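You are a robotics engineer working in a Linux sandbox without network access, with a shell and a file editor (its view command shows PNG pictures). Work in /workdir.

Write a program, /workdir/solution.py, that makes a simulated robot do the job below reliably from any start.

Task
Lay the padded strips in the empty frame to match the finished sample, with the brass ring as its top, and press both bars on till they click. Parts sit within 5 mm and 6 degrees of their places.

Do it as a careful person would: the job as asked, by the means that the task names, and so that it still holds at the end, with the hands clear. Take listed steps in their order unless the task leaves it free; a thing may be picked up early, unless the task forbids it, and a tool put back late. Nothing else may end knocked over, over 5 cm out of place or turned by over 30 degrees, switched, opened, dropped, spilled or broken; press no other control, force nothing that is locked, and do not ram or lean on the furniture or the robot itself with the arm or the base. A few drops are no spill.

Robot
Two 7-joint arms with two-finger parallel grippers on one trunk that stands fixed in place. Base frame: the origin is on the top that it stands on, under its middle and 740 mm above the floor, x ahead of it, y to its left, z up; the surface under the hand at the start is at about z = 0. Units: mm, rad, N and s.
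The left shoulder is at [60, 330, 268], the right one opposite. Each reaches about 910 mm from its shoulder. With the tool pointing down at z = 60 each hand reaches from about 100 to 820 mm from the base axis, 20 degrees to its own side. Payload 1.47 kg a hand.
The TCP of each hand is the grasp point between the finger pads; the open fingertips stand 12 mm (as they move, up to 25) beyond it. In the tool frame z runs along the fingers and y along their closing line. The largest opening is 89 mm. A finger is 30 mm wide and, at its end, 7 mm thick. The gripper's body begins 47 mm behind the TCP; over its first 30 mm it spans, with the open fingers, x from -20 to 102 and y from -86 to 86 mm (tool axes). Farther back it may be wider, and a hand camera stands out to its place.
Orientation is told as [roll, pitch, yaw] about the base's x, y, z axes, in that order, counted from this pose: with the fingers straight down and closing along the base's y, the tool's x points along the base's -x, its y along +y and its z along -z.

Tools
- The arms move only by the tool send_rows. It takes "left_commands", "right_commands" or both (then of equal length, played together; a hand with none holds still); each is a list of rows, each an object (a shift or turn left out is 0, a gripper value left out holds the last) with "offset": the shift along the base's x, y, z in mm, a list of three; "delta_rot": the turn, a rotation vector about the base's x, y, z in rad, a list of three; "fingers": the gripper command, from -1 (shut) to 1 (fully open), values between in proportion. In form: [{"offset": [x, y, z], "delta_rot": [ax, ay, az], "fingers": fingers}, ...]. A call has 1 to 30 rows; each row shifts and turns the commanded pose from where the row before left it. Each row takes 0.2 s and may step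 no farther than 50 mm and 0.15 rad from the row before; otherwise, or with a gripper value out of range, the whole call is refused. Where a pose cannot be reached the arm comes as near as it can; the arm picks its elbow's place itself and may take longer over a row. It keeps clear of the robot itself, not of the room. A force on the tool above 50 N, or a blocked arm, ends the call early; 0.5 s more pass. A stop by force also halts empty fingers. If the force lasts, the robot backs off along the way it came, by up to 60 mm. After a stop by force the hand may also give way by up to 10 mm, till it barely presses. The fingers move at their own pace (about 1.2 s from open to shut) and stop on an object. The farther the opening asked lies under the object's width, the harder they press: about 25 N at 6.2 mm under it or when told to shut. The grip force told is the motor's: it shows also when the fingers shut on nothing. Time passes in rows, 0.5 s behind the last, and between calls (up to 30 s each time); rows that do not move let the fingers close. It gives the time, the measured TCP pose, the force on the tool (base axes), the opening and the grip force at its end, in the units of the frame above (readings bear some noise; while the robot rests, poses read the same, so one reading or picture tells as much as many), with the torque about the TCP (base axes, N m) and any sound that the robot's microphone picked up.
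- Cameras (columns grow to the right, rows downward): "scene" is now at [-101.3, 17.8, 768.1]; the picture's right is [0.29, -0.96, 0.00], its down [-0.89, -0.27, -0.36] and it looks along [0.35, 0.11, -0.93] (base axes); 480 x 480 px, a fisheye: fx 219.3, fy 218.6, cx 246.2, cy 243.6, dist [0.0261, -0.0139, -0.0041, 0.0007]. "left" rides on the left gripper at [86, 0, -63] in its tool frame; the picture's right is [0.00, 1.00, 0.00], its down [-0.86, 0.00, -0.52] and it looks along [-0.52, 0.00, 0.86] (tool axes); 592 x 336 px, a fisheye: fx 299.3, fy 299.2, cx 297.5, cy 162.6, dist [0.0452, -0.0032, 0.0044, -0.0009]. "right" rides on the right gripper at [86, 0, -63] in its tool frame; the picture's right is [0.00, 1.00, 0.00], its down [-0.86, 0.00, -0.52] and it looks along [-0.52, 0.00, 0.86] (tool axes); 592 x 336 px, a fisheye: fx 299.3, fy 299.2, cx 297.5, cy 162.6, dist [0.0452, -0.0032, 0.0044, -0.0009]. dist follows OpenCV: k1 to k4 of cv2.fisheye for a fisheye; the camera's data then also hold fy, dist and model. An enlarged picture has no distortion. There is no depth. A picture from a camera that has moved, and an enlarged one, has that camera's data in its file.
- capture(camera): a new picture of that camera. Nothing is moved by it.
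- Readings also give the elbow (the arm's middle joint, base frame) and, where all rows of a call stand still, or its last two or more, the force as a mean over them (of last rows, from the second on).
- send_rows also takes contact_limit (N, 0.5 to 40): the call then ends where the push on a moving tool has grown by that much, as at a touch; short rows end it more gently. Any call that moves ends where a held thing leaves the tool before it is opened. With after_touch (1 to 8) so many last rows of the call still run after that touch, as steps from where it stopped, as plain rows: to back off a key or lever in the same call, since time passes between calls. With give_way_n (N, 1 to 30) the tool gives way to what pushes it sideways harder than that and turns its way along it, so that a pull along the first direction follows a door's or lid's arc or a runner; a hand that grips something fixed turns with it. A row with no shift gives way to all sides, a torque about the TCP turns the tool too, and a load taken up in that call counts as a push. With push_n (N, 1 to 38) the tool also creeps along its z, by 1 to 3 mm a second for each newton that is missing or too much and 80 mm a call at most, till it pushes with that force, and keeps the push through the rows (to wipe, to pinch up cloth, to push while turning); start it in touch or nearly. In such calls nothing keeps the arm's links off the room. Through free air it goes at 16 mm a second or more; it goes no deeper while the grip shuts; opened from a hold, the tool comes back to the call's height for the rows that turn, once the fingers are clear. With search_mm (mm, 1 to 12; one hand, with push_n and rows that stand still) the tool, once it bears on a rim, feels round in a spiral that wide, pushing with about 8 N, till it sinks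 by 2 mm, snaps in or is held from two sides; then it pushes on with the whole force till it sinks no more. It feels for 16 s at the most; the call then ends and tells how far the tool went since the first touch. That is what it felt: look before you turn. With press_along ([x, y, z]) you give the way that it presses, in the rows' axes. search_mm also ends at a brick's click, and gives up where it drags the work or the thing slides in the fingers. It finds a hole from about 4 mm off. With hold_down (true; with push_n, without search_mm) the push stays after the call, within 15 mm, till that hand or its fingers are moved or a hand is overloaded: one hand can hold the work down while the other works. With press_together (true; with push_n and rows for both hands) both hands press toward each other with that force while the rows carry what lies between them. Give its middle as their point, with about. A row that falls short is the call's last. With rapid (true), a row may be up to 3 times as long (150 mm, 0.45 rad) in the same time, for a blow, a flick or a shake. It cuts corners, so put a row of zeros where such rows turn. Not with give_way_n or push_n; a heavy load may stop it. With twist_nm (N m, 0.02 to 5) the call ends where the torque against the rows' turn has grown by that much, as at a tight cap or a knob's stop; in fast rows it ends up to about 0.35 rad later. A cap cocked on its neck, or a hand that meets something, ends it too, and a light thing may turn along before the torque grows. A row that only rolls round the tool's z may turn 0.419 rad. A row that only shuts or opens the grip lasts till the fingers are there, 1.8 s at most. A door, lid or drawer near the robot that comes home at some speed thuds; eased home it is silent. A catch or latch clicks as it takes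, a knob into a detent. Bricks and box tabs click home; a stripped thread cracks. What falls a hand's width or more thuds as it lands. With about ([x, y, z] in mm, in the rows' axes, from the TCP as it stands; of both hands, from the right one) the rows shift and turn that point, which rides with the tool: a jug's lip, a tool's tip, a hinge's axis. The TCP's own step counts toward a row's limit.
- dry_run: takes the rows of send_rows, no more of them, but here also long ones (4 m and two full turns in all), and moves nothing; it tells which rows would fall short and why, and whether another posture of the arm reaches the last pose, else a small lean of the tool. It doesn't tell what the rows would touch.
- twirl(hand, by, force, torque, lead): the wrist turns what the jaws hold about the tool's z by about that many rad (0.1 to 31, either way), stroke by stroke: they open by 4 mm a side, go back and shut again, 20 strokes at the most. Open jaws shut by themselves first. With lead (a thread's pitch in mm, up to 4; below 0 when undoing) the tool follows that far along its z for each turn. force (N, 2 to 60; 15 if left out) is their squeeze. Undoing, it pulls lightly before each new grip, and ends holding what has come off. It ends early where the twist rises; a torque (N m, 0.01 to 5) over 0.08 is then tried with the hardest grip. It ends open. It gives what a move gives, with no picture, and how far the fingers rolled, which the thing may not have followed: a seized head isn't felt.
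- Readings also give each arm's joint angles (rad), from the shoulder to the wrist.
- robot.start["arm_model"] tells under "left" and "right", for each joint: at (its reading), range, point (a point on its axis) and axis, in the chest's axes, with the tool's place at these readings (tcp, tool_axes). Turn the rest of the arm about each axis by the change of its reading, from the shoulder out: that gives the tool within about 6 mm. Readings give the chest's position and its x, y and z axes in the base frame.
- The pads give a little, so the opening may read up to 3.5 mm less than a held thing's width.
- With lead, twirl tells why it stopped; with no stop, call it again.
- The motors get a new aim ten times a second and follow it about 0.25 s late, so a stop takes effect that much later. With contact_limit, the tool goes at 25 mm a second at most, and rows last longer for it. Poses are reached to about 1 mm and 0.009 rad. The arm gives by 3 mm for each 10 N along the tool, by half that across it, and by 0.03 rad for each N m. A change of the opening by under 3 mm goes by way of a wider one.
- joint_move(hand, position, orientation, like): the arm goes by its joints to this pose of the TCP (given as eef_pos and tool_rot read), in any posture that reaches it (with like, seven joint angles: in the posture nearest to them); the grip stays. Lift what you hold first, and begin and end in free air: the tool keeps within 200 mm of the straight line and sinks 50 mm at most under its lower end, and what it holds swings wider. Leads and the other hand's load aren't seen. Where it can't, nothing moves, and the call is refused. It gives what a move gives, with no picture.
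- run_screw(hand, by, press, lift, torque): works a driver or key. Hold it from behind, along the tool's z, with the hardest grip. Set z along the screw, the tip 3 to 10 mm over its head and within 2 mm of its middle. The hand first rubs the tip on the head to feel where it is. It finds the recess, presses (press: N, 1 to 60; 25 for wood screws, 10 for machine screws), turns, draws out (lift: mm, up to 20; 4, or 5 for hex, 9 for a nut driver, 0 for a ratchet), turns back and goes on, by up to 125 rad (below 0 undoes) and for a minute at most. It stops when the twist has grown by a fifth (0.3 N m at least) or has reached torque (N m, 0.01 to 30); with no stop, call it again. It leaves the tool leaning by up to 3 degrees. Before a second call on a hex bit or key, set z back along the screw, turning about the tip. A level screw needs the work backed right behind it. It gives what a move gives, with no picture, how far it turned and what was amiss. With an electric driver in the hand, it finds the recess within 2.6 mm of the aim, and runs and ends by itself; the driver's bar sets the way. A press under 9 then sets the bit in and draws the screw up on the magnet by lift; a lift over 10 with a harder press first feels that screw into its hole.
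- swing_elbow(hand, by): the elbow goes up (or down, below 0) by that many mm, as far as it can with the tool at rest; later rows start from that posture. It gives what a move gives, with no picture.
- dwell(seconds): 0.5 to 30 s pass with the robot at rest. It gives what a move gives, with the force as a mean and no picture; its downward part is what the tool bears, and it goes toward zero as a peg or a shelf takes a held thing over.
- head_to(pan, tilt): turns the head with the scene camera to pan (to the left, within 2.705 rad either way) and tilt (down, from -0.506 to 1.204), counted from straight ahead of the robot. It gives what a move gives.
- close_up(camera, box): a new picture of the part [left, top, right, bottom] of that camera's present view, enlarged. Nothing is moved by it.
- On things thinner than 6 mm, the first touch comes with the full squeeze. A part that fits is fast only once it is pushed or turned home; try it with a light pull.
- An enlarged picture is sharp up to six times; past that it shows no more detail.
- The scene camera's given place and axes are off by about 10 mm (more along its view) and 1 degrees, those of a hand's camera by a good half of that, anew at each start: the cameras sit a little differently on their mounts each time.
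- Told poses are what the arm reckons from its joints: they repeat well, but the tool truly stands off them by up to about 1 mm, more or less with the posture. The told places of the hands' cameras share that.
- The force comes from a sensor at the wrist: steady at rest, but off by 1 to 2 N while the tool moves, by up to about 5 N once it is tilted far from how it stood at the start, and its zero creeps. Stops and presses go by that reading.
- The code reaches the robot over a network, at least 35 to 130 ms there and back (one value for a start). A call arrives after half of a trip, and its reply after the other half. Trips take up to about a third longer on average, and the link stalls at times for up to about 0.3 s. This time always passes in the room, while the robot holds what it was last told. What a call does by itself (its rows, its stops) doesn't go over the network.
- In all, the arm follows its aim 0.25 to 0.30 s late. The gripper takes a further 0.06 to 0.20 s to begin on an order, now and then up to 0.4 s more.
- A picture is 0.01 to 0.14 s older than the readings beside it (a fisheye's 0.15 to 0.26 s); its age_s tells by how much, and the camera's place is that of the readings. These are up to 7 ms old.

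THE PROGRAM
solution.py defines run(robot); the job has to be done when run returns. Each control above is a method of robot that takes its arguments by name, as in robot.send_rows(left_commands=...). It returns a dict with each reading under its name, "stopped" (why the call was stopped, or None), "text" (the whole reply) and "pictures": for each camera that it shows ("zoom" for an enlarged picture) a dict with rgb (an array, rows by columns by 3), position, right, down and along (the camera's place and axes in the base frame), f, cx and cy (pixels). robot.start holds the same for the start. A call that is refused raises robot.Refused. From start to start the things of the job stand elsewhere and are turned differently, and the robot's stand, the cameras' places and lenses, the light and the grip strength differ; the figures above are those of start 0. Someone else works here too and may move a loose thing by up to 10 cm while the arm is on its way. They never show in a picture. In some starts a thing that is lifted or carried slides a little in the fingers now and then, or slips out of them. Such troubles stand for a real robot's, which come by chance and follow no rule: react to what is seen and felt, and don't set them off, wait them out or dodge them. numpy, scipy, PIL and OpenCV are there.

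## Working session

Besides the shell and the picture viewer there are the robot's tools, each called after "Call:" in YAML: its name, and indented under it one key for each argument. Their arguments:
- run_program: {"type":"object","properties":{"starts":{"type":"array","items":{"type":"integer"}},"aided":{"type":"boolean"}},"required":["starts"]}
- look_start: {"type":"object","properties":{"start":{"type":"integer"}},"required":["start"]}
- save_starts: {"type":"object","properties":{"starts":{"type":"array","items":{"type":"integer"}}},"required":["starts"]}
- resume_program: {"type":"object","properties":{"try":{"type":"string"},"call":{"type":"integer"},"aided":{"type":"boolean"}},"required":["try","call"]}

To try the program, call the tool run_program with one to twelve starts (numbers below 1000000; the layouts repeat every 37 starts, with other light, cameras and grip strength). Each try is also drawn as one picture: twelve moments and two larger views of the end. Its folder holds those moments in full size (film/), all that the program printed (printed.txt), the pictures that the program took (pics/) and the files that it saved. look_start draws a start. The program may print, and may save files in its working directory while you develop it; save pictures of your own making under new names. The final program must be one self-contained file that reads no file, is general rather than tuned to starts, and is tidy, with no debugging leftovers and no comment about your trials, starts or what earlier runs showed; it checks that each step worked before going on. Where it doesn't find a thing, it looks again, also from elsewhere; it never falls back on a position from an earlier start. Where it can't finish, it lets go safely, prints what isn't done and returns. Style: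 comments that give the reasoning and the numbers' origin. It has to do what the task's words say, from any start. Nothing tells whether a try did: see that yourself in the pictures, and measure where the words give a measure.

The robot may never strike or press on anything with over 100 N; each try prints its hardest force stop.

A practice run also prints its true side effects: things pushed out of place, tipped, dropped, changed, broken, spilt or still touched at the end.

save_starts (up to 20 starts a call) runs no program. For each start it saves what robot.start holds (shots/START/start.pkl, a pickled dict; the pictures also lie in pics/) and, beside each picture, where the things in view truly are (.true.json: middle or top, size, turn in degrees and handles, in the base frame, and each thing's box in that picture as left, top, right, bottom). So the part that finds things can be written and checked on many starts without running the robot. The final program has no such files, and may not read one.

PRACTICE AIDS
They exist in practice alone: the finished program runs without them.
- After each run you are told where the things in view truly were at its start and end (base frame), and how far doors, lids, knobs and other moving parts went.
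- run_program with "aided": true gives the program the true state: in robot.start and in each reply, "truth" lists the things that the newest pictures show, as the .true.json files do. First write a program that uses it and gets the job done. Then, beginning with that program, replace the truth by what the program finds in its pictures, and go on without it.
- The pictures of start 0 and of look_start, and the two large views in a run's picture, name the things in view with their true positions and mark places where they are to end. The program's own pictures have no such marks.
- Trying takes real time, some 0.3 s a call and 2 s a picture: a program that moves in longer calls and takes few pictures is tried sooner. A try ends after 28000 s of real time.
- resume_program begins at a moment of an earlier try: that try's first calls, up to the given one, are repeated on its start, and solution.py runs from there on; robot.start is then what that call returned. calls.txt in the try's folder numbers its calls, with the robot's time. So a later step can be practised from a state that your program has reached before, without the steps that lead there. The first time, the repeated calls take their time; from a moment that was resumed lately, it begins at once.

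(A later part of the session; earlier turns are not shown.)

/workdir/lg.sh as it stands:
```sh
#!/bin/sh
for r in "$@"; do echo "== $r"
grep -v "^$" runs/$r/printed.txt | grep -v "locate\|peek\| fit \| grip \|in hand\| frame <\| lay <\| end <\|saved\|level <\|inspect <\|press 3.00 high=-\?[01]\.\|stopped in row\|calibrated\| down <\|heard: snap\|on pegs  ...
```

Call:
run_program:
  starts: [45,48,53,60]
  aided: true

```text
start 45: the program ran to its end; ended at 1310 s after 913 calls; force stops 0; side effects: none; picture: runs/030_start45/film.png
truly, at the start (base frame, mm): patchwork frame middle [367.0, 137.0, 11.0], turned -89.0 degrees; long padded strip middle [241.0, 458.0, 17.0], turned -87.0 degrees; short padded strip middle [281.0, 267.0, 10.0], turned -9.0 degrees; short padded strip middle [288.0, 490.0, 17.0], turned -87.0 degrees; short padded strip middle [295.0, 356.0, 17.0], turned -87.0 degrees; long padded strip middle [433.0, 447.0, 17.0], turned -83.0 degrees; short padded strip middle [442.0, 576.0, 17.0], turned 7.0 degrees; long padded strip middle [176.0, 87.0, 9.0], turned -124.0 degrees; short padded strip middle [382.0, 415.0, 17.0], turned 96.0 degrees; padded square middle [153.0, 329.0, 9.0], turned -52.0 degrees; short padded strip middle [216.0, -81.0, 16.0], turned -98.0 degrees; long padded strip middle [481.0, 5.0, 10.0], turned 178.0 degrees; long padded strip middle [347.0, -230.0, 17.0], turned 146.0 degrees; short padded strip middle [404.0, -334.0, 10.0], turned -160.0 degrees; long padded strip middle [89.0, 3.0, 9.0], turned 103.0 degrees; long padded strip middle [291.0, -386.0, 9.0], turned 48.0 degrees
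truly, at the end (base frame, mm): patchwork frame middle [366.0, 136.0, 11.0], turned -89.0 degrees; long padded strip middle [437.0, 137.0, 15.0], turned -90.0 degrees; short padded strip middle [351.0, 69.0, 15.0], turned -179.0 degrees; short padded strip middle [340.0, 181.0, 15.0], turned -179.0 degrees; long padded strip middle [265.0, 124.0, 15.0], turned -89.0 degrees; short padded strip middle [340.0, 161.0, 15.0], turned 1.0 degrees; short padded strip middle [340.0, 201.0, 15.0], turned 1.0 degrees; long padded strip middle [305.0, 124.0, 15.0], turned -90.0 degrees; short padded strip middle [351.0, 49.0, 15.0], turned 1.0 degrees; padded square middle [351.0, 134.0, 15.0], turned 91.0 degrees; short padded strip middle [340.0, 221.0, 15.0], turned 0.0 degrees; long padded strip middle [324.0, 124.0, 15.0], turned 90.0 degrees; long padded strip middle [416.0, 136.0, 15.0], turned -90.0 degrees; short padded strip middle [351.0, 88.0, 15.0], turned -179.0 degrees; long padded strip middle [285.0, 124.0, 15.0], turned 90.0 degrees; long padded strip middle [397.0, 135.0, 15.0], turned 90.0 degrees

start 48: the program ran to its end; ended at 1454 s after 1060 calls; force stops 0; side effects: none; picture: runs/030_start48/film.png
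truly, at the start (base frame, mm): patchwork frame middle [367.0, 130.0, 11.0], turned -90.0 degrees; long padded strip middle [247.0, 540.0, 17.0], turned 116.0 degrees; short padded strip middle [244.0, 356.0, 17.0], turned 55.0 degrees; short padded strip middle [142.0, 408.0, 9.0], turned 14.0 degrees; short padded strip middle [300.0, 301.0, 17.0], turned 87.0 degrees; long padded strip middle [341.0, 462.0, 17.0], turned -90.0 degrees; short padded strip middle [180.0, 56.0, 9.0], turned 113.0 degrees; short padded strip middle [389.0, 482.0, 17.0], turned -90.0 degrees; long padded strip middle [427.0, 329.0, 17.0], turned 153.0 degrees; short padded strip middle [599.0, 414.0, 9.0], turned 134.0 degrees; padded square middle [201.0, 229.0, 9.0], turned 114.0 degrees; short padded strip middle [181.0, -188.0, 14.0], turned 149.0 degrees; long padded strip middle [240.0, -342.0, 10.0], turned 34.0 degrees; long padded strip middle [563.0, -44.0, 14.0], turned 157.0 degrees; short padded strip middle [293.0, -160.0, 17.0], turned -75.0 degrees; long padded strip middle [386.0, -103.0, 17.0], turned -89.0 degrees
truly, at the end (base frame, mm): patchwork frame middle [355.0, 101.0, 11.0], turned -88.0 degrees; long padded strip middle [426.0, 103.0, 15.0], turned 92.0 degrees; short padded strip middle [340.0, 72.0, 15.0], turned 2.0 degrees; short padded strip middle [342.0, 33.0, 15.0], turned -178.0 degrees; short padded strip middle [327.0, 144.0, 15.0], turned 2.0 degrees; long padded strip middle [254.0, 86.0, 15.0], turned -88.0 degrees; short padded strip middle [328.0, 124.0, 15.0], turned -178.0 degrees; short padded strip middle [327.0, 165.0, 15.0], turned -178.0 degrees; long padded strip middle [293.0, 87.0, 15.0], turned 92.0 degrees; short padded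 strip middle [342.0, 14.0, 15.0], turned 2.0 degrees; padded square middle [339.0, 98.0, 15.0], turned 92.0 degrees; short padded strip middle [326.0, 186.0, 15.0], turned -178.0 degrees; long padded strip middle [313.0, 88.0, 15.0], turned 92.0 degrees; long padded strip middle [405.0, 102.0, 15.0], turned -88.0 degrees; short padded strip middle [341.0, 53.0, 15.0], turned 2.0 degrees; long padded strip middle [273.0, 87.0, 15.0], turned -88.0 degrees

start 53: the program ran to its end; ended at 1057 s after 737 calls; force stops 0; side effects: none; picture: runs/030_start53/film.png
truly, at the start (base frame, mm): patchwork frame middle [366.0, 80.0, 11.0], turned -90.0 degrees; long padded strip middle [169.0, 385.0, 9.0], turned 86.0 degrees; short padded strip middle [202.0, 38.0, 9.0], turned -113.0 degrees; short padded strip middle [302.0, 436.0, 17.0], turned -103.0 degrees; short padded strip middle [303.0, 309.0, 17.0], turned -110.0 degrees; long padded strip middle [371.0, 440.0, 17.0], turned -89.0 degrees; short padded strip middle [581.0, 215.0, 9.0], turned -174.0 degrees; short padded strip middle [419.0, 461.0, 17.0], turned -89.0 degrees; long padded strip middle [423.0, 317.0, 17.0], turned -89.0 degrees; short padded strip middle [468.0, 432.0, 17.0], turned -89.0 degrees; padded square middle [194.0, 231.0, 9.0], turned -172.0 degrees; short padded strip middle [402.0, -163.0, 17.0], turned 103.0 degrees; long padded strip middle [378.0, -321.0, 17.0], turned 119.0 degrees; long padded strip middle [154.0, -414.0, 9.0], turned 12.0 degrees; short padded strip middle [300.0, -388.0, 13.0], turned 73.0 degrees; long padded strip middle [212.0, -121.0, 16.0], turned -131.0 degrees
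truly, at the end (base frame, mm): patchwork frame middle [367.0, 80.0, 11.0], turned -90.0 degrees; long padded strip middle [437.0, 80.0, 15.0], turned 90.0 degrees; short padded strip middle [350.0, 54.0, 15.0], turned -180.0 degrees; short padded strip middle [352.0, 13.0, 15.0], turned -180.0 degrees; short padded strip middle [340.0, 126.0, 15.0], turned -180.0 degrees; long padded strip middle [265.0, 70.0, 15.0], turned -90.0 degrees; short padded strip middle [340.0, 106.0, 15.0], turned -180.0 degrees; short padded strip middle [341.0, 146.0, 15.0], turned -180.0 degrees; long padded strip middle [304.0, 70.0, 15.0], turned -90.0 degrees; short padded strip middle [351.0, -6.0, 15.0], turned -180.0 degrees; padded square middle [350.0, 80.0, 15.0], turned -180.0 degrees; short padded strip middle [341.0, 167.0, 15.0], turned -180.0 degrees; long padded strip middle [324.0, 70.0, 15.0], turned 90.0 degrees; long padded strip middle [417.0, 79.0, 15.0], turned 90.0 degrees; short padded strip middle [351.0, 33.0, 15.0], turned -180.0 degrees; long padded strip middle [284.0, 70.0, 15.0], turned -90.0 degrees

start 60: the program ran to its end; ended at 893 s after 609 calls; force stops 0; side effects: none; picture: runs/030_start60/film.png
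truly, at the start (base frame, mm): patchwork frame middle [369.0, 244.0, 11.0], turned -94.0 degrees; long padded strip middle [245.0, 569.0, 17.0], turned -90.0 degrees; short padded strip middle [152.0, 309.0, 9.0], turned -174.0 degrees; short padded strip middle [192.0, 651.0, 9.0], turned 81.0 degrees; short padded strip middle [105.0, 234.0, 9.0], turned 7.0 degrees; long padded strip middle [306.0, 685.0, 17.0], turned -90.0 degrees; short padded strip middle [160.0, 109.0, 9.0], turned 30.0 degrees; short padded strip middle [140.0, 488.0, 9.0], turned 124.0 degrees; long padded strip middle [370.0, 477.0, 17.0], turned -108.0 degrees; short padded strip middle [522.0, 568.0, 14.0], turned -99.0 degrees; padded square middle [437.0, 673.0, 17.0], turned 88.0 degrees; short padded strip middle [104.0, -83.0, 9.0], turned 89.0 degrees; long padded strip middle [285.0, -269.0, 9.0], turned 160.0 degrees; long padded strip middle [387.0, -75.0, 17.0], turned 92.0 degrees; short padded strip middle [539.0, -115.0, 10.0], turned 70.0 degrees; long padded strip middle [306.0, 34.0, 17.0], turned -55.0 degrees
truly, at the end (base frame, mm):
```

```bash
cd /workdir; W=130 N=45 ./lg.sh 030_start45 030_start48 030_start53 030_start60 2>&1 >/dev/null; sed -i 's/grep -v "locate\\|/grep -v " look \\|    way \\|locate\\|/' lg.sh; W=130 N=40 ./lg.sh 030_start45 030_start48 030_start53 030_start60
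```

```text
== 030_start45
 174 #130 TROUBLE pink 132 mm slipped out of fingers
 282 #204 lower <355.1 71.7 61.3|0.002 0.007 0.009> met=17.10
 282 #204 TROUBLE pink 112 mm met something 17.1 mm too high
 366 #262 TROUBLE fingers shut to 17.9 mm on cream 72 mm
 587 #416     joint_move ['stopped (right hand): held thing left tool; commanded pose is now measured one']
 590 #416 TROUBLE right arm was stopped: stopped (right hand): held thing left tool; commanded pose is now measured one
solution.py:1653: UserWarning: Gimbal lock detected. Setting third angle to zero since it is not possible to uniquely determine al
 598 #423 TROUBLE yellow 32 mm isn't where it seemed to be
 672 #471     send_rows ["left hand out of reach, approached as far as arm can: row 1 (row 1: arm would meet robot's body; short b
 673 #471 TROUBLE left arm fell short: None
 674 #473     send_rows ["left hand out of reach, approached as far as arm can: row 1 (row 1: arm would meet robot's body; short b
1082 #756 lower <359.4 221.1 56.3|0.006 0.059 -3.131> met=0.08
1126 #786 lower <442.5 89.5 61.1|0.002 0.008 1.580> met=7.31
1126 #786 TROUBLE teal 192 mm met something 7.3 mm too high
1135 #793 lower <443.2 94.5 62.7|0.000 0.000 1.581> met=9.07
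1135 #793 TROUBLE teal 192 mm met something 9.1 mm too high
1232 #857 on pegs [0 0 0] high=7.78
1238 #862 on pegs [0 1.1 0] high=7.98
1243 #867 on pegs [-0 -1.1 -0] high=8.18
1248 #871 on pegs [1.4 0 0] high=8.08
1253 #876 on pegs [-1.4 -0 -0] high=2.38
1310 #913 END real=1656.89
== 030_start48
 107 #88 TROUBLE white 172 mm slipped out of fingers
 108 #90     joint_move ['stopped (left hand): held thing left tool; commanded pose is now measured one']
 109 #90 TROUBLE left arm was stopped: stopped (left hand): held thing left tool; commanded pose is now measured one
 237 #185 TROUBLE pink 112 mm isn't where it seemed to be
 276 #212 TROUBLE left arm fell short: None
 291 #221 TROUBLE pink 112 mm met something above table
 436 #329 TROUBLE fingers shut to 18.0 mm on yellow 52 mm
 706 #532     joint_move ['stopped (right hand): held thing left tool; commanded pose is now measured one']
 708 #532 TROUBLE right arm was stopped: stopped (right hand): held thing left tool; commanded pose is now measured one
 854 #632 refused <435.8 -383.8 210.5|-0.000 -0.002 -2.351> <565.8 -355.2 88.8|1.000 0.000 -1.571> q=[-1.4 -2.8 0 23.8 -0 10.4 -9.
 855 #634 refused <436.6 -380.2 210.2|0.000 -0.002 -2.182> <565.8 -355.2 88.8|1.000 0.000 -1.571> q=[-1.2 -2.8 -0.1 23.8 -0 10.4 -
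 988 #724 TROUBLE there is no room to put orange 112 mm down
 990 #726 refused <259.7 -124.8 1100.2|0.255 -0.976 -2.648> <510.8 22.3 360.0|0.000 -0.000 -2.528> q=[7.2 -0.9 0.6 5.9 0.3 5 -1.8]
1171 #854     joint_move ['stopped (left hand): held thing left tool; commanded pose is now measured one']
1172 #854 TROUBLE left arm was stopped: stopped (left hand): held thing left tool; commanded pose is now measured one
1359 #990 on pegs [0 0 0] high=7.37
1362 #992 on pegs [0 1.1 0] high=7.37
1367 #997 on pegs [-0 -1.1 -0] high=6.97
1372 #1002 on pegs [1.4 0 0] high=2.87
1454 #1060 END real=1882.88
== 030_start53
 525 #369 TROUBLE fingers shut to 17.9 mm on green 72 mm
1057 #737 END real=1315.54
== 030_start60
 103 #82 TROUBLE fingers shut to 18.5 mm on white 172 mm
 168 #125 TROUBLE fingers shut to 18.0 mm on white 172 mm
 416 #305 TROUBLE fingers shut to 18.0 mm on cream 72 mm
 570 #403 refused <650.7 34.6 85.9|-0.002 -0.299 1.566> <667.8 -44.5 106.8|1.021 -0.160 -0.647> q=[5.5 9.8 0 9.6 -2.6 13.6 -9.5] t
 851 #591 TROUBLE there is no room to put cream 72 mm down
 852 #593 refused <259.8 -125.7 1099.0|0.250 -0.975 -2.641> <517.7 32.5 360.0|0.000 0.000 -2.478> q=[6.9 -1.2 0.7 6.4 0.6 4.8 -1.9
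 864 #597 TROUBLE cream 72 mm met something above table
 893 #609 END cream 72 mm yellow piece of 52 mm yellow piece of 32 mm red piece of 32 mm green piece of 52 mm green piece of 72 mm
```

```bash
cd /workdir && cat c.sh; grep -v "^$" runs/030_start60/printed.txt | awk '{n=substr($2,2)+0} n>=290 && n<=470' | grep -v " locate \| look \| down <" | sed 's/the cream piece of //; s/ want=[^]]*]//' | cut -c1-150 | head -70
```

```text
#!/bin/sh
grep -v "^$" runs/$1/printed.txt | grep -v "peek" | awk -v a=$2 -v b=$3 '{n=substr($2,2)+0; if (n>=a && n<=b) print}' | sed 's/ piece of / /; s/the //g' | cut -c1-${4:-190}
 396 #290 press 3.00 high=-0.10 force=[-0.1 0 0.3]
 397 #291 saved 4 real=538.03
 407 #298    way <539.4 -114.7 11.5|-0.120 -0.003 1.219> belief=1.00 odds=1.00 o=0.76
 407 #298    way <539.2 -114.9 10.0|1.571 -0.001 1.227> belief=0.50 odds=0.75 o=0.80
 407 #298    way <540.6 -115.4 10.0|-1.570 -0.001 1.227> belief=0.50 odds=1.00 o=0.81
 407 #298 fit 72 mm <539.4 -114.7 11.5|-0.120 -0.003 1.219> q=0.86 L=71.49 o=0.76 e=[1 1] truth=[539.0, -115.0, 10.0],70.0,90
 415 #304 grip left <535.6 -113.9 40.3|-0.124 -0.005 1.222> width=18.00 direct=True skew=False
 416 #305 TROUBLE the fingers shut to 18.0 mm on 72 mm
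 428 #313    way <538.4 -114.4 9.0|0.001 -0.000 1.222> belief=0.03 odds=1.00 o=0.55
 428 #313    way <538.3 -114.7 10.0|1.571 -0.000 1.224> belief=0.50 odds=1.00 o=0.71
 428 #313    way <539.7 -115.2 10.0|-1.570 -0.000 1.224> belief=0.50 odds=0.08 o=0.71
 428 #313 fit 72 mm <538.3 -114.7 10.0|1.571 -0.000 1.224> q=0.83 L=71.41 o=0.71 e=[1 1] truth=[538.0, -115.0, 10.0],70.0,90
 431 #316    way <538.5 -114.4 9.0|0.000 -0.000 1.212> belief=0.03 odds=1.00 o=0.60
 431 #316    way <538.1 -114.6 10.0|1.571 -0.000 1.227> belief=0.50 odds=0.70 o=0.72
 431 #316    way <539.5 -115.1 10.0|-1.570 -0.000 1.227> belief=0.50 odds=0.08 o=0.72
 431 #316 fit 72 mm <538.1 -114.6 10.0|1.571 -0.000 1.227> q=0.84 L=71.77 o=0.72 e=[1 1] truth=[538.0, -115.0, 10.0],70.0,90
 439 #320 grip left <537.9 -114.8 39.9|0.000 0.000 1.227> width=18.00 direct=False skew=False
 449 #327 peek <627.5 -189.5 30.3|-0.999 0.002 1.963> 22.80 [0.6 0.4 3] [660.0, -176.0, 10.0],112.0,90
 451 #329 peek <617.4 -193.9 31.6|-0.999 0.002 1.963> 22.80 [0.3 0.3 1.6] [660.0, -176.0, 10.0],112.0,90
 469 #340    way <659.3 -174.7 9.0|-0.000 -0.001 1.967> belief=1.00 odds=1.00 o=0.52
 469 #340    way <658.8 -175.9 10.0|1.571 -0.000 1.981> belief=0.75 odds=0.49 o=0.78
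 469 #340    way <659.4 -174.3 9.0|0.000 0.001 -1.175> belief=0.75 odds=0.02 o=0.55
 469 #340    way <660.2 -175.3 10.0|-1.571 -0.000 1.981> belief=0.75 odds=1.00 o=0.78
 469 #340 fit 72 mm <660.2 -175.3 10.0|-1.571 -0.000 1.981> q=0.85 L=70.94 o=0.78 e=[1 1] truth=[660.0, -176.0, 10.0],112.0,90
 475 #344    way <660.0 -175.1 9.0|0.001 -0.000 1.963> belief=1.00 odds=1.00 o=0.56
 475 #344    way <659.1 -175.9 10.0|1.571 -0.001 1.978> belief=0.75 odds=0.50 o=0.75
 475 #344    way <660.1 -175.0 9.0|-0.000 0.000 -1.179> belief=0.75 odds=0.00 o=0.55
 475 #344    way <660.4 -175.3 10.0|-1.571 -0.001 1.978> belief=0.75 odds=0.99 o=0.75
 475 #344 fit 72 mm <660.4 -175.3 10.0|-1.571 -0.001 1.978> q=0.84 L=72.48 o=0.75 e=[1 1] truth=[660.0, -176.0, 10.0],112.0,90
 484 #348 grip right <651.9 -155.3 40.9|-0.000 -0.003 -1.162> width=18.00 direct=False skew=False
 495 #355 peek <616.8 -267.1 30.2|-1.000 -0.002 0.789> 22.80 [0 -2.2 3] [651.0, -268.0, 12.0],-135.0,145
 496 #357 peek <608.8 -260.3 31.2|-1.000 -0.002 0.789> 22.80 [0.4 -1.9 1.9] None
 508 #365    way <646.0 -263.6 9.0|-0.000 0.000 -2.322> belief=1.00 odds=1.00 o=0.84
 508 #365    way <646.2 -264.1 10.0|1.571 -0.001 -2.342> belief=0.75 odds=0.05 o=0.59
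 508 #365    way <646.1 -263.2 9.0|0.001 -0.000 0.823> belief=0.75 odds=8.65 o=0.76
 508 #365    way <645.5 -263.4 10.0|-1.571 -0.001 -2.334> belief=0.75 odds=1.00 o=0.65
 508 #365 fit 72 mm <646.1 -263.2 9.0|0.001 -0.000 0.823> q=0.86 L=71.77 o=0.76 e=[1 1] truth=None
 511 #368    way <646.2 -263.6 9.0|-0.000 0.000 -2.326> belief=1.00 odds=1.00 o=0.81
 511 #368    way <646.4 -263.9 10.0|1.571 -0.001 -2.335> belief=0.75 odds=0.05 o=0.61
 511 #368    way <646.4 -263.2 9.0|0.000 -0.001 0.816> belief=0.75 odds=24.54 o=0.74
 511 #368    way <645.4 -262.9 10.0|-1.571 -0.001 -2.335> belief=0.75 odds=0.68 o=0.65
 511 #368 fit 72 mm <646.4 -263.2 9.0|0.000 -0.001 0.816> q=0.86 L=72.42 o=0.74 e=[1 1] truth=None
 520 #373 grip right <646.4 -263.9 38.4|-0.002 0.000 0.813> width=19.70 direct=False skew=False
 532 #380 peek <649.5 5.3 30.7|1.002 0.002 -0.004> 24.50 [0.5 1.2 3.2] [649.0, 40.0, 9.0],180.0,180
 533 #382 peek <649.4 -5.5 32.2|1.002 0.002 -0.004> 24.50 [0.3 1.3 1.8] [649.0, 40.0, 9.0],180.0,180
 555 #394    way <650.6 40.0 9.0|0.000 0.001 3.132> belief=1.00 odds=1.00 o=0.89
 555 #394    way <650.0 38.9 10.0|1.570 -0.001 3.124> belief=0.75 odds=1.00 o=0.50
 555 #394    way <650.9 40.0 9.0|-0.000 -0.001 -0.010> belief=0.75 odds=6.76 o=0.77
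 555 #394    way <649.1 41.1 12.1|-1.801 0.036 -3.129> belief=0.75 odds=1.00 o=0.79
 555 #394 fit 72 mm <650.9 40.0 9.0|-0.000 -0.001 -0.010> q=0.86 L=73.55 o=0.77 e=[1 1] truth=[649.0, 40.0, 9.0],180.0,180
 560 #397    way <650.6 40.1 9.0|-0.000 0.001 3.136> belief=1.00 odds=1.00 o=0.90
 560 #397    way <650.1 38.9 10.0|1.571 -0.001 3.125> belief=0.75 odds=0.06 o=0.56
 560 #397    way <650.8 40.2 9.0|0.000 -0.001 -0.005> belief=0.75 odds=16.46 o=0.77
 560 #397    way <650.1 40.4 10.0|-1.571 -0.001 3.125> belief=0.75 odds=1.00 o=0.56
 560 #397 fit 72 mm <650.8 40.2 9.0|0.000 -0.001 -0.005> q=0.86 L=72.52 o=0.77 e=[1 1] truth=[649.0, 40.0, 9.0],180.0,180
 569 #401 grip left <650.7 34.5 30.5|-0.002 -0.299 1.566> width=71.50 direct=False skew=False
 570 #403 refused <650.7 34.6 85.9|-0.002 -0.299 1.566> <667.8 -44.5 106.8|1.021 -0.160 -0.647> q=[5.5 9.8 0 9.6 -2.6 13.6 -9.5] to=[8.4 11.7 0 8.3 -1
 582 #409 peek <668.2 -44.4 48.9|1.023 -0.159 -0.646> 76.30 [0 1.1 2.9] None
 583 #411 peek <660.4 -52.4 49.9|1.023 -0.157 -0.646> 76.30 [-0.9 0.8 1] None
 598 #422    way <692.1 -10.7 9.0|-0.000 -0.002 1.051> belief=1.00 odds=1.00 o=0.66
 598 #422    way <692.1 -10.5 10.0|1.571 0.002 1.055> belief=0.75 odds=0.90 o=0.68
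 598 #422    way <692.8 -9.6 9.0|0.000 0.002 -2.088> belief=0.75 odds=8.39 o=0.61
 598 #422    way <692.7 -11.2 10.0|-1.571 0.003 1.031> belief=0.75 odds=1.00 o=0.54
 598 #422 fit 72 mm <692.8 -9.6 9.0|0.000 0.002 -2.088> q=0.84 L=71.51 o=0.61 e=[1 1] truth=None
 602 #425    way <692.1 -10.1 9.0|-0.000 -0.001 1.057> belief=1.00 odds=1.00 o=0.68
 602 #425    way <691.8 -10.5 10.0|1.571 0.002 1.053> belief=0.75 odds=0.90 o=0.64
 602 #425    way <692.4 -9.4 9.0|-0.000 0.001 -2.082> belief=0.75 odds=25.07 o=0.64
 602 #425    way <692.6 -10.8 10.0|-1.571 0.002 1.034> belief=0.75 odds=0.69 o=0.57
 602 #425 fit 72 mm <692.4 -9.4 9.0|-0.000 0.001 -2.082> q=0.85 L=70.48 o=0.64 e=[1 1] truth=None
 610 #429 grip right <676.4 -39.0 35.9|-0.002 -0.453 1.059> width=19.70 direct=False skew=False
```

```bash
cd /workdir && for r in 45 48 53 60; do echo == $r; grep -h "set down\|peek\|room" runs/030_start$r/printed.txt | sed 's/ set down <[^>]*>/ SD/; s/\[[^]]*\] \[/[/' | cut -c1-110 | head -24; done 2>&1 | awk '/peek/{print "      ",$0; next}{print}' | head -60
```

```text
== 45
 193 #143 SD <117.0 154.5 37.2|0.000 -0.300 1.178> way=0
        200 #149 peek <117.5 153.6 42.4|-0.002 -0.299 1.178> 24.30 [141.0, 210.0, 9.0],68.0,0
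        202 #151 peek <116.2 150.5 53.7|-0.002 -0.299 1.178> 24.30 [141.0, 210.0, 9.0],68.0,0
 390 #277 SD <590.5 -304.1 29.6|1.000 0.000 3.142> way=1.00
        398 #282 peek <590.9 -303.9 30.5|1.004 0.003 3.140> 22.70 [590.0, -329.0, 12.0],180.0,34
        400 #284 peek <590.6 -293.3 31.5|1.004 0.003 3.140> 22.70 [590.0, -323.0, 9.0],-180.0,0
 476 #336 SD <661.9 527.7 29.2|1.000 0.000 -2.356> way=1.00
        486 #342 peek <661.9 527.4 30.5|1.000 -0.002 -2.360> 22.70 [679.0, 511.0, 12.0],45.0,38
        488 #344 peek <654.5 535.1 31.8|0.998 -0.002 -2.358> 22.70 [674.0, 516.0, 9.0],45.0,0
 558 #393 SD <434.6 -420.4 28.8|1.000 -0.000 1.571> way=1.00
        567 #399 peek <433.9 -420.8 29.8|0.997 -0.002 1.571> 22.40 [410.0, -419.0, 12.0],-90.0,40
        568 #401 peek <444.5 -420.4 30.8|0.998 -0.002 1.571> 22.70 [417.0, -419.0, 9.0],-90.0,0
 675 #473 SD <134.0 195.5 33.0|-0.000 -0.600 1.178> way=0
        683 #477 peek <134.2 195.5 32.9|0.000 -0.599 1.178> 40.30 [139.0, 212.0, 9.0],173.0,0
        685 #479 peek <131.6 188.9 42.9|0.000 -0.599 1.178> 40.30 [139.0, 212.0, 9.0],173.0,0
 753 #527 SD <564.3 340.5 35.3|0.000 -0.450 -1.963> way=0
        762 #532 peek <564.0 341.0 35.9|0.000 -0.450 -1.967> 24.30 [559.0, 332.0, 9.0],67.0,0
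        764 #534 peek <566.8 345.7 47.7|0.002 -0.450 -1.967> 24.30 [559.0, 332.0, 9.0],67.0,0
 922 #643 SD <463.4 -380.3 38.6|0.000 0.000 -2.749> way=0
        930 #648 peek <462.9 -379.7 39.1|0.003 -0.002 -2.748> 24.30 [351.0, 69.0, 15.0],-179.0,0
        932 #650 peek <463.3 -380.3 50.8|0.003 -0.002 -2.748> 24.80 [351.0, 69.0, 15.0],-179.0,0
1138 #795 SD <583.7 -305.8 39.6|0.001 0.006 0.784> way=0
       1150 #800 peek <582.9 -305.8 38.7|0.003 0.007 0.782> 24.80 [618.0, -270.0, 9.0],-135.0,0
       1151 #802 peek <583.1 -305.6 50.7|0.003 0.007 0.782> 24.80 [618.0, -270.0, 9.0],-135.0,0
== 48
 272 #210 SD <594.4 364.4 34.8|-0.000 -0.450 0.785> way=0
 279 #214 SD <606.1 476.6 34.8|0.000 -0.450 1.178> way=0
 287 #218 SD <666.1 446.6 34.8|0.000 -0.450 1.178> way=0
 294 #223 SD <620.0 593.8 34.8|0.000 -0.450 1.571> way=0
 302 #228 SD <426.1 626.6 34.8|0.000 -0.450 1.178> way=0
        308 #232 peek <426.6 626.6 64.6|-0.002 -0.450 1.174> 24.40 [437.0, 651.0, 9.0],-112.0,0
        310 #234 peek <424.6 621.5 75.2|-0.002 -0.450 1.174> 24.40 [437.0, 651.0, 9.0],-112.0,0
 466 #347 SD <362.3 -462.0 29.2|-1.000 -0.000 0.785> way=-1.00
        474 #352 peek <362.5 -461.5 29.1|-1.000 0.000 0.787> 22.90 [380.0, -481.0, 12.0],45.0,30
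        475 #354 peek <355.2 -454.7 30.1|-1.000 0.000 0.787> 22.90 [377.0, -478.0, 9.0],44.0,0
 738 #553 SD <568.9 -397.3 28.9|1.000 0.000 2.749> way=1
        748 #559 peek <569.4 -397.0 29.9|0.996 0.002 2.749> 24.40 [556.0, -430.0, 9.0],158.0,180
        749 #561 peek <573.1 -387.7 31.0|0.996 0.002 2.749> 24.40 [556.0, -430.0, 9.0],158.0,180
 774 #578 SD <479.5 -427.5 28.9|1.000 0.000 2.749> way=1
        784 #584 peek <479.5 -427.3 30.1|0.998 0.002 2.751> 24.40 [465.0, -459.0, 9.0],158.0,180
        785 #586 peek <483.8 -418.4 31.6|0.998 0.002 2.752> 24.40 [465.0, -459.0, 9.0],158.0,180
 811 #604 SD <632.7 -372.8 28.9|1.000 0.000 -2.356> way=1
        821 #610 peek <633.2 -372.9 30.4|1.002 0.002 -2.358> 24.40 [657.0, -398.0, 9.0],-135.0,180
        822 #612 peek <625.3 -365.3 31.3|1.000 0.001 -2.358> 24.40 [657.0, -398.0, 9.0],-135.0,180
 851 #630 SD <565.8 -355.2 28.8|1.000 0.000 -1.571> way=1
        864 #640 peek <565.7 -354.7 30.7|1.003 0.002 -1.571> 24.40 [600.0, -331.0, 9.0],-90.0,180
        865 #642 peek <556.3 -354.8 31.4|1.002 0.002 -1.571> 24.40 [600.0, -331.0, 9.0],-90.0,180
 893 #660 SD <307.1 -432.6 28.9|1.000 0.000 2.356> way=1
        901 #666 peek <307.4 -432.5 29.8|0.997 0.002 2.353> 24.40 [-1.4 -0.3 4.3] None
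== 53
 452 #318 SD <617.4 306.3 33.8|-0.000 -0.300 -1.178> way=0
        458 #323 peek <617.7 305.8 33.8|0.002 -0.302 -1.178> 56.40 [620.0, 300.0, 9.0],-157.0,0
        460 #325 peek <615.8 309.7 44.9|0.004 -0.302 -1.178> 56.40 [620.0, 300.0, 9.0],-157.0,0
 547 #384 SD <594.8 -419.5 29.2|-1.000 -0.000 1.571> way=-1.00
        558 #390 peek <594.9 -419.6 29.6|-1.000 0.000 1.569> 22.80 [351.0, 34.0, 15.0],-180.0,0
        560 #392 peek <584.7 -419.6 30.7|-0.998 0.000 1.569> 22.80 [351.0, 34.0, 15.0],-180.0,0
 659 #463 SD <149.2 -73.8 37.4|0.000 0.000 -2.749> way=0
        666 #468 peek <149.2 -73.8 37.4|0.002 -0.004 -2.751> 24.40 [352.0, 13.0, 15.0],-180.0,0
        667 #470 peek <149.1 -73.6 49.6|0.004 -0.004 -2.751> 24.40 [352.0, 13.0, 15.0],-180.0,0
```

```bash
cd /workdir && f(){ ./c.sh $1 $2 $3 175 | grep -v "   way \| look \| locate \| frame <" | sed 's/ want=[^]]*]//; s/ force=.*//'; }; f 030_start45 118 222; echo; f 030_start45 745 860 | cut -c1-140; echo; f 030_start48 200 222; f 030_start60 66 82
```

```text
 157 #118 saved 1 real=241.17
 166 #125 fit pink 132 mm <88.8 3.0 9.0|-0.000 -0.001 1.792> q=0.93 L=129.74 o=0.76 e=[1 1] truth=[89.0, 3.0, 9.0],103.0,0
 172 #129 grip left <102.4 -56.1 37.5|-0.003 -0.306 1.789> width=19.50 direct=False skew=False
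 174 #130 TROUBLE pink 132 mm slipped out of fingers
 175 #132     send_rows ['stopped in row 1 (left hand): held thing left tool; commanded pose is now measured one']
 185 #139 fit pink 132 mm <89.8 -0.6 9.0|0.000 0.001 1.763> q=0.91 L=131.06 o=0.88 e=[1 1] truth=[90.0, 0.0, 9.0],101.0,0
 191 #142 grip left <101.2 -59.7 37.0|0.003 -0.304 1.761> width=19.50 direct=False skew=False
 193 #143 set down <140.0 210.0 9.0|0.000 0.000 1.178> <117.0 154.5 37.2|0.000 -0.300 1.178> way=0
 199 #147 down <117.4 153.8 42.3|-0.002 -0.299 1.178>
 223 #163 fit pink 132 mm <141.4 208.9 9.0|0.000 -0.000 1.180> q=0.91 L=131.67 o=0.92 e=[1 1] truth=[141.0, 210.0, 9.0],68.0,0
 231 #169 grip right <141.2 209.6 38.2|-0.005 -0.002 -1.960> width=19.50 direct=True skew=False
 236 #173 in hand <-0.5 0.0 29.2|0.000 0.000 3.142> <-0.3 0.3 30.0|0.001 0.006 -3.138> sure=0.85
 236 #173 lay <286.4 124.6 45.0|-0.001 0.006 -1.558> rise=5.71 tight=False aside=3.50
 241 #177 end <286.0 123.9 50.4|-0.003 0.005 -1.559>
 247 #181 press 3.00 high=-0.20
 249 #182 saved 2 real=358.96
 265 #192 fit pink 112 mm <288.0 489.5 17.0|-0.000 -0.000 1.623> q=0.88 L=112.56 o=0.87 e=[1 1] truth=[288.0, 490.0, 17.0],-87.0,0
 271 #195 grip left <288.4 489.1 46.7|0.000 -0.002 1.621> width=19.50 direct=True skew=False
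 276 #199 in hand <-0.3 0.0 29.7|0.000 0.000 -0.000> <-8.6 0.7 30.7|0.000 0.032 -0.002> sure=0.58
 279 #202 in hand <-0.3 0.0 29.7|0.000 0.000 -0.000> <-1.8 0.5 29.2|0.000 -0.009 0.001> sure=0.96
 279 #202 lay <350.6 68.3 44.2|0.000 0.009 0.010> rise=6.57 tight=False aside=3.50
 282 #204 lower <355.1 71.7 61.3|0.002 0.007 0.009> met=17.10
 282 #204 TROUBLE pink 112 mm met something 17.1 mm too high
 288 #209 in hand <-1.8 0.5 29.2|0.000 -0.009 0.001> <-9.1 -0.3 29.1|0.000 -0.023 0.007> sure=0.59
 291 #212 in hand <-1.8 0.5 29.2|0.000 -0.009 0.001> <-1.2 0.1 30.5|-0.001 -0.005 0.005> sure=0.82
 291 #212 lay <351.2 68.7 45.5|-0.001 0.005 0.014> rise=5.26 tight=False aside=8.75
 298 #216 end <351.1 68.4 50.5|0.002 0.007 0.017>
 304 #220 press 3.00 high=0.10
 305 #221 saved 3 real=432.17

1070 #745 grip left <205.2 -99.7 43.9|-0.284 -0.047 1.422> width=19.50 direct=True skew=False
1074 #749 in hand <-18.2 -0.0 29.4|0.000 0.000 0.000> <-18.1 0.5 29.7|0.001 -0.000 0.001> sure=0.87
1074 #749 lay <358.7 221.0 44.7|0.001 0.000 -3.132> rise=5.99 tight=True aside=3.50
1081 #755 level <361.9 220.5 55.4|0.002 0.000 -3.135>
1082 #756 lower <359.4 221.1 56.3|0.006 0.059 -3.131> met=0.08
1086 #760 end <354.8 220.9 57.1|0.002 0.094 -3.129>
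1093 #764 press 3.00 high=-0.10
1094 #765 saved 15 real=1383.73
1110 #775 fit teal 192 mm <260.9 397.7 17.0|0.001 0.004 1.593> q=0.94 L=191.07 o=0.79 e=[1 1] truth=[260.0, 398.0, 17.0],-89.0,0
1118 #780 grip right <262.3 348.7 46.9|0.000 0.000 1.594> width=19.50 direct=True skew=False
1123 #784 in hand <-49.1 0.0 29.9|0.000 0.000 0.000> <-50.8 -0.1 30.4|0.000 -0.008 -0.003> sure=0.93
1123 #784 lay <438.4 85.9 45.8|0.000 0.008 1.581> rise=4.95 tight=True aside=3.50
1126 #786 lower <442.5 89.5 61.1|0.002 0.008 1.580> met=7.31
1126 #786 TROUBLE teal 192 mm met something 7.3 mm too high
1132 #791 in hand <-50.8 -0.1 30.4|0.000 -0.008 -0.003> <-51.1 -0.2 30.3|0.001 -0.006 -0.002> sure=0.92
1132 #791 lay <438.4 85.7 45.6|0.001 0.006 1.583> rise=5.10 tight=True aside=8.75
1135 #793 lower <443.2 94.5 62.7|0.000 0.000 1.581> met=9.07
1135 #793 TROUBLE teal 192 mm met something 9.1 mm too high
1138 #795 set down <620.0 -270.0 9.0|0.000 0.000 0.785> <583.7 -305.8 39.6|0.001 0.006 0.784> way=0
1148 #798 down <583.9 -305.7 39.8|-0.002 -0.012 0.791>
1162 #810 fit teal 192 mm <618.7 -270.2 9.0|0.000 0.000 0.790> q=0.91 L=192.43 o=0.86 e=[1 1] truth=[618.0, -270.0, 9.0],-135.0,0
1168 #813 grip right <599.3 -290.4 38.2|0.003 0.002 0.789> width=19.50 direct=True skew=False
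1176 #818 in hand <-28.1 0.0 29.1|0.000 0.000 0.000> <-28.5 -0.3 29.8|0.000 -0.008 -0.007> sure=0.90
1176 #818 lay <437.8 108.1 45.0|0.000 0.008 1.576> rise=5.72 tight=True aside=15.75
1184 #824 level <437.1 123.9 55.5|0.002 0.000 1.574>
1189 #827 end <437.5 105.2 52.8|0.003 -0.079 1.574>
1196 #831 press 3.00 high=0.10
1197 #832 saved 16 real=1520.47
1212 #842 fit a bar <611.6 415.2 9.0|0.001 0.002 2.252> q=0.94 L=223.78 o=0.85 e=[1 1] truth=[437.0, 137.0, 15.0],-89.0,0
1219 #846 grip left <583.3 450.4 35.1|0.006 -0.005 -0.888> width=25.90 direct=True skew=False
1225 #851 in hand <-45.0 -0.0 26.3|0.000 0.000 3.142> <-43.6 1.0 26.0|-0.000 -0.012 -3.141> sure=0.90
1232 #857 on pegs [0 0 0] high=7.78

 258 #201 fit pink 112 mm <141.8 407.1 9.0|-0.000 0.001 0.257> q=0.89 L=112.00 o=0.90 e=[1 -1] truth=[142.0, 408.0, 9.0],14.0,0
 262 #204 fit pink 112 mm <142.1 406.8 9.0|-0.000 0.001 0.263> q=0.91 L=112.00 o=0.88 e=[1 -1] truth=[142.0, 408.0, 9.0],14.0,0
 271 #209 grip left <177.0 416.5 34.8|0.000 -0.450 -2.876> width=19.70 direct=False skew=False
 272 #210 set down <620.0 390.0 9.0|0.000 0.000 -2.356> <594.4 364.4 34.8|-0.000 -0.450 0.785> way=0
 276 #212 TROUBLE left arm fell short: None
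 279 #214 set down <620.0 510.0 9.0|0.000 0.000 -1.963> <606.1 476.6 34.8|0.000 -0.450 1.178> way=0
 283 #216 TROUBLE left arm fell short: None
 287 #218 set down <680.0 480.0 9.0|0.000 0.000 -1.963> <666.1 446.6 34.8|0.000 -0.450 1.178> way=0
 291 #221 TROUBLE pink 112 mm met something above table
  94 #75 fit white 172 mm <307.1 685.6 18.5|-0.055 0.094 1.558> q=0.85 L=172.34 o=0.95 e=[1 1] truth=[306.0, 685.0, 17.0],-90.0,5
 102 #81 grip left <305.3 705.5 46.9|0.052 -0.089 -1.581> width=18.50 direct=False skew=False
 103 #82 TROUBLE fingers shut to 18.5 mm on white 172 mm
```

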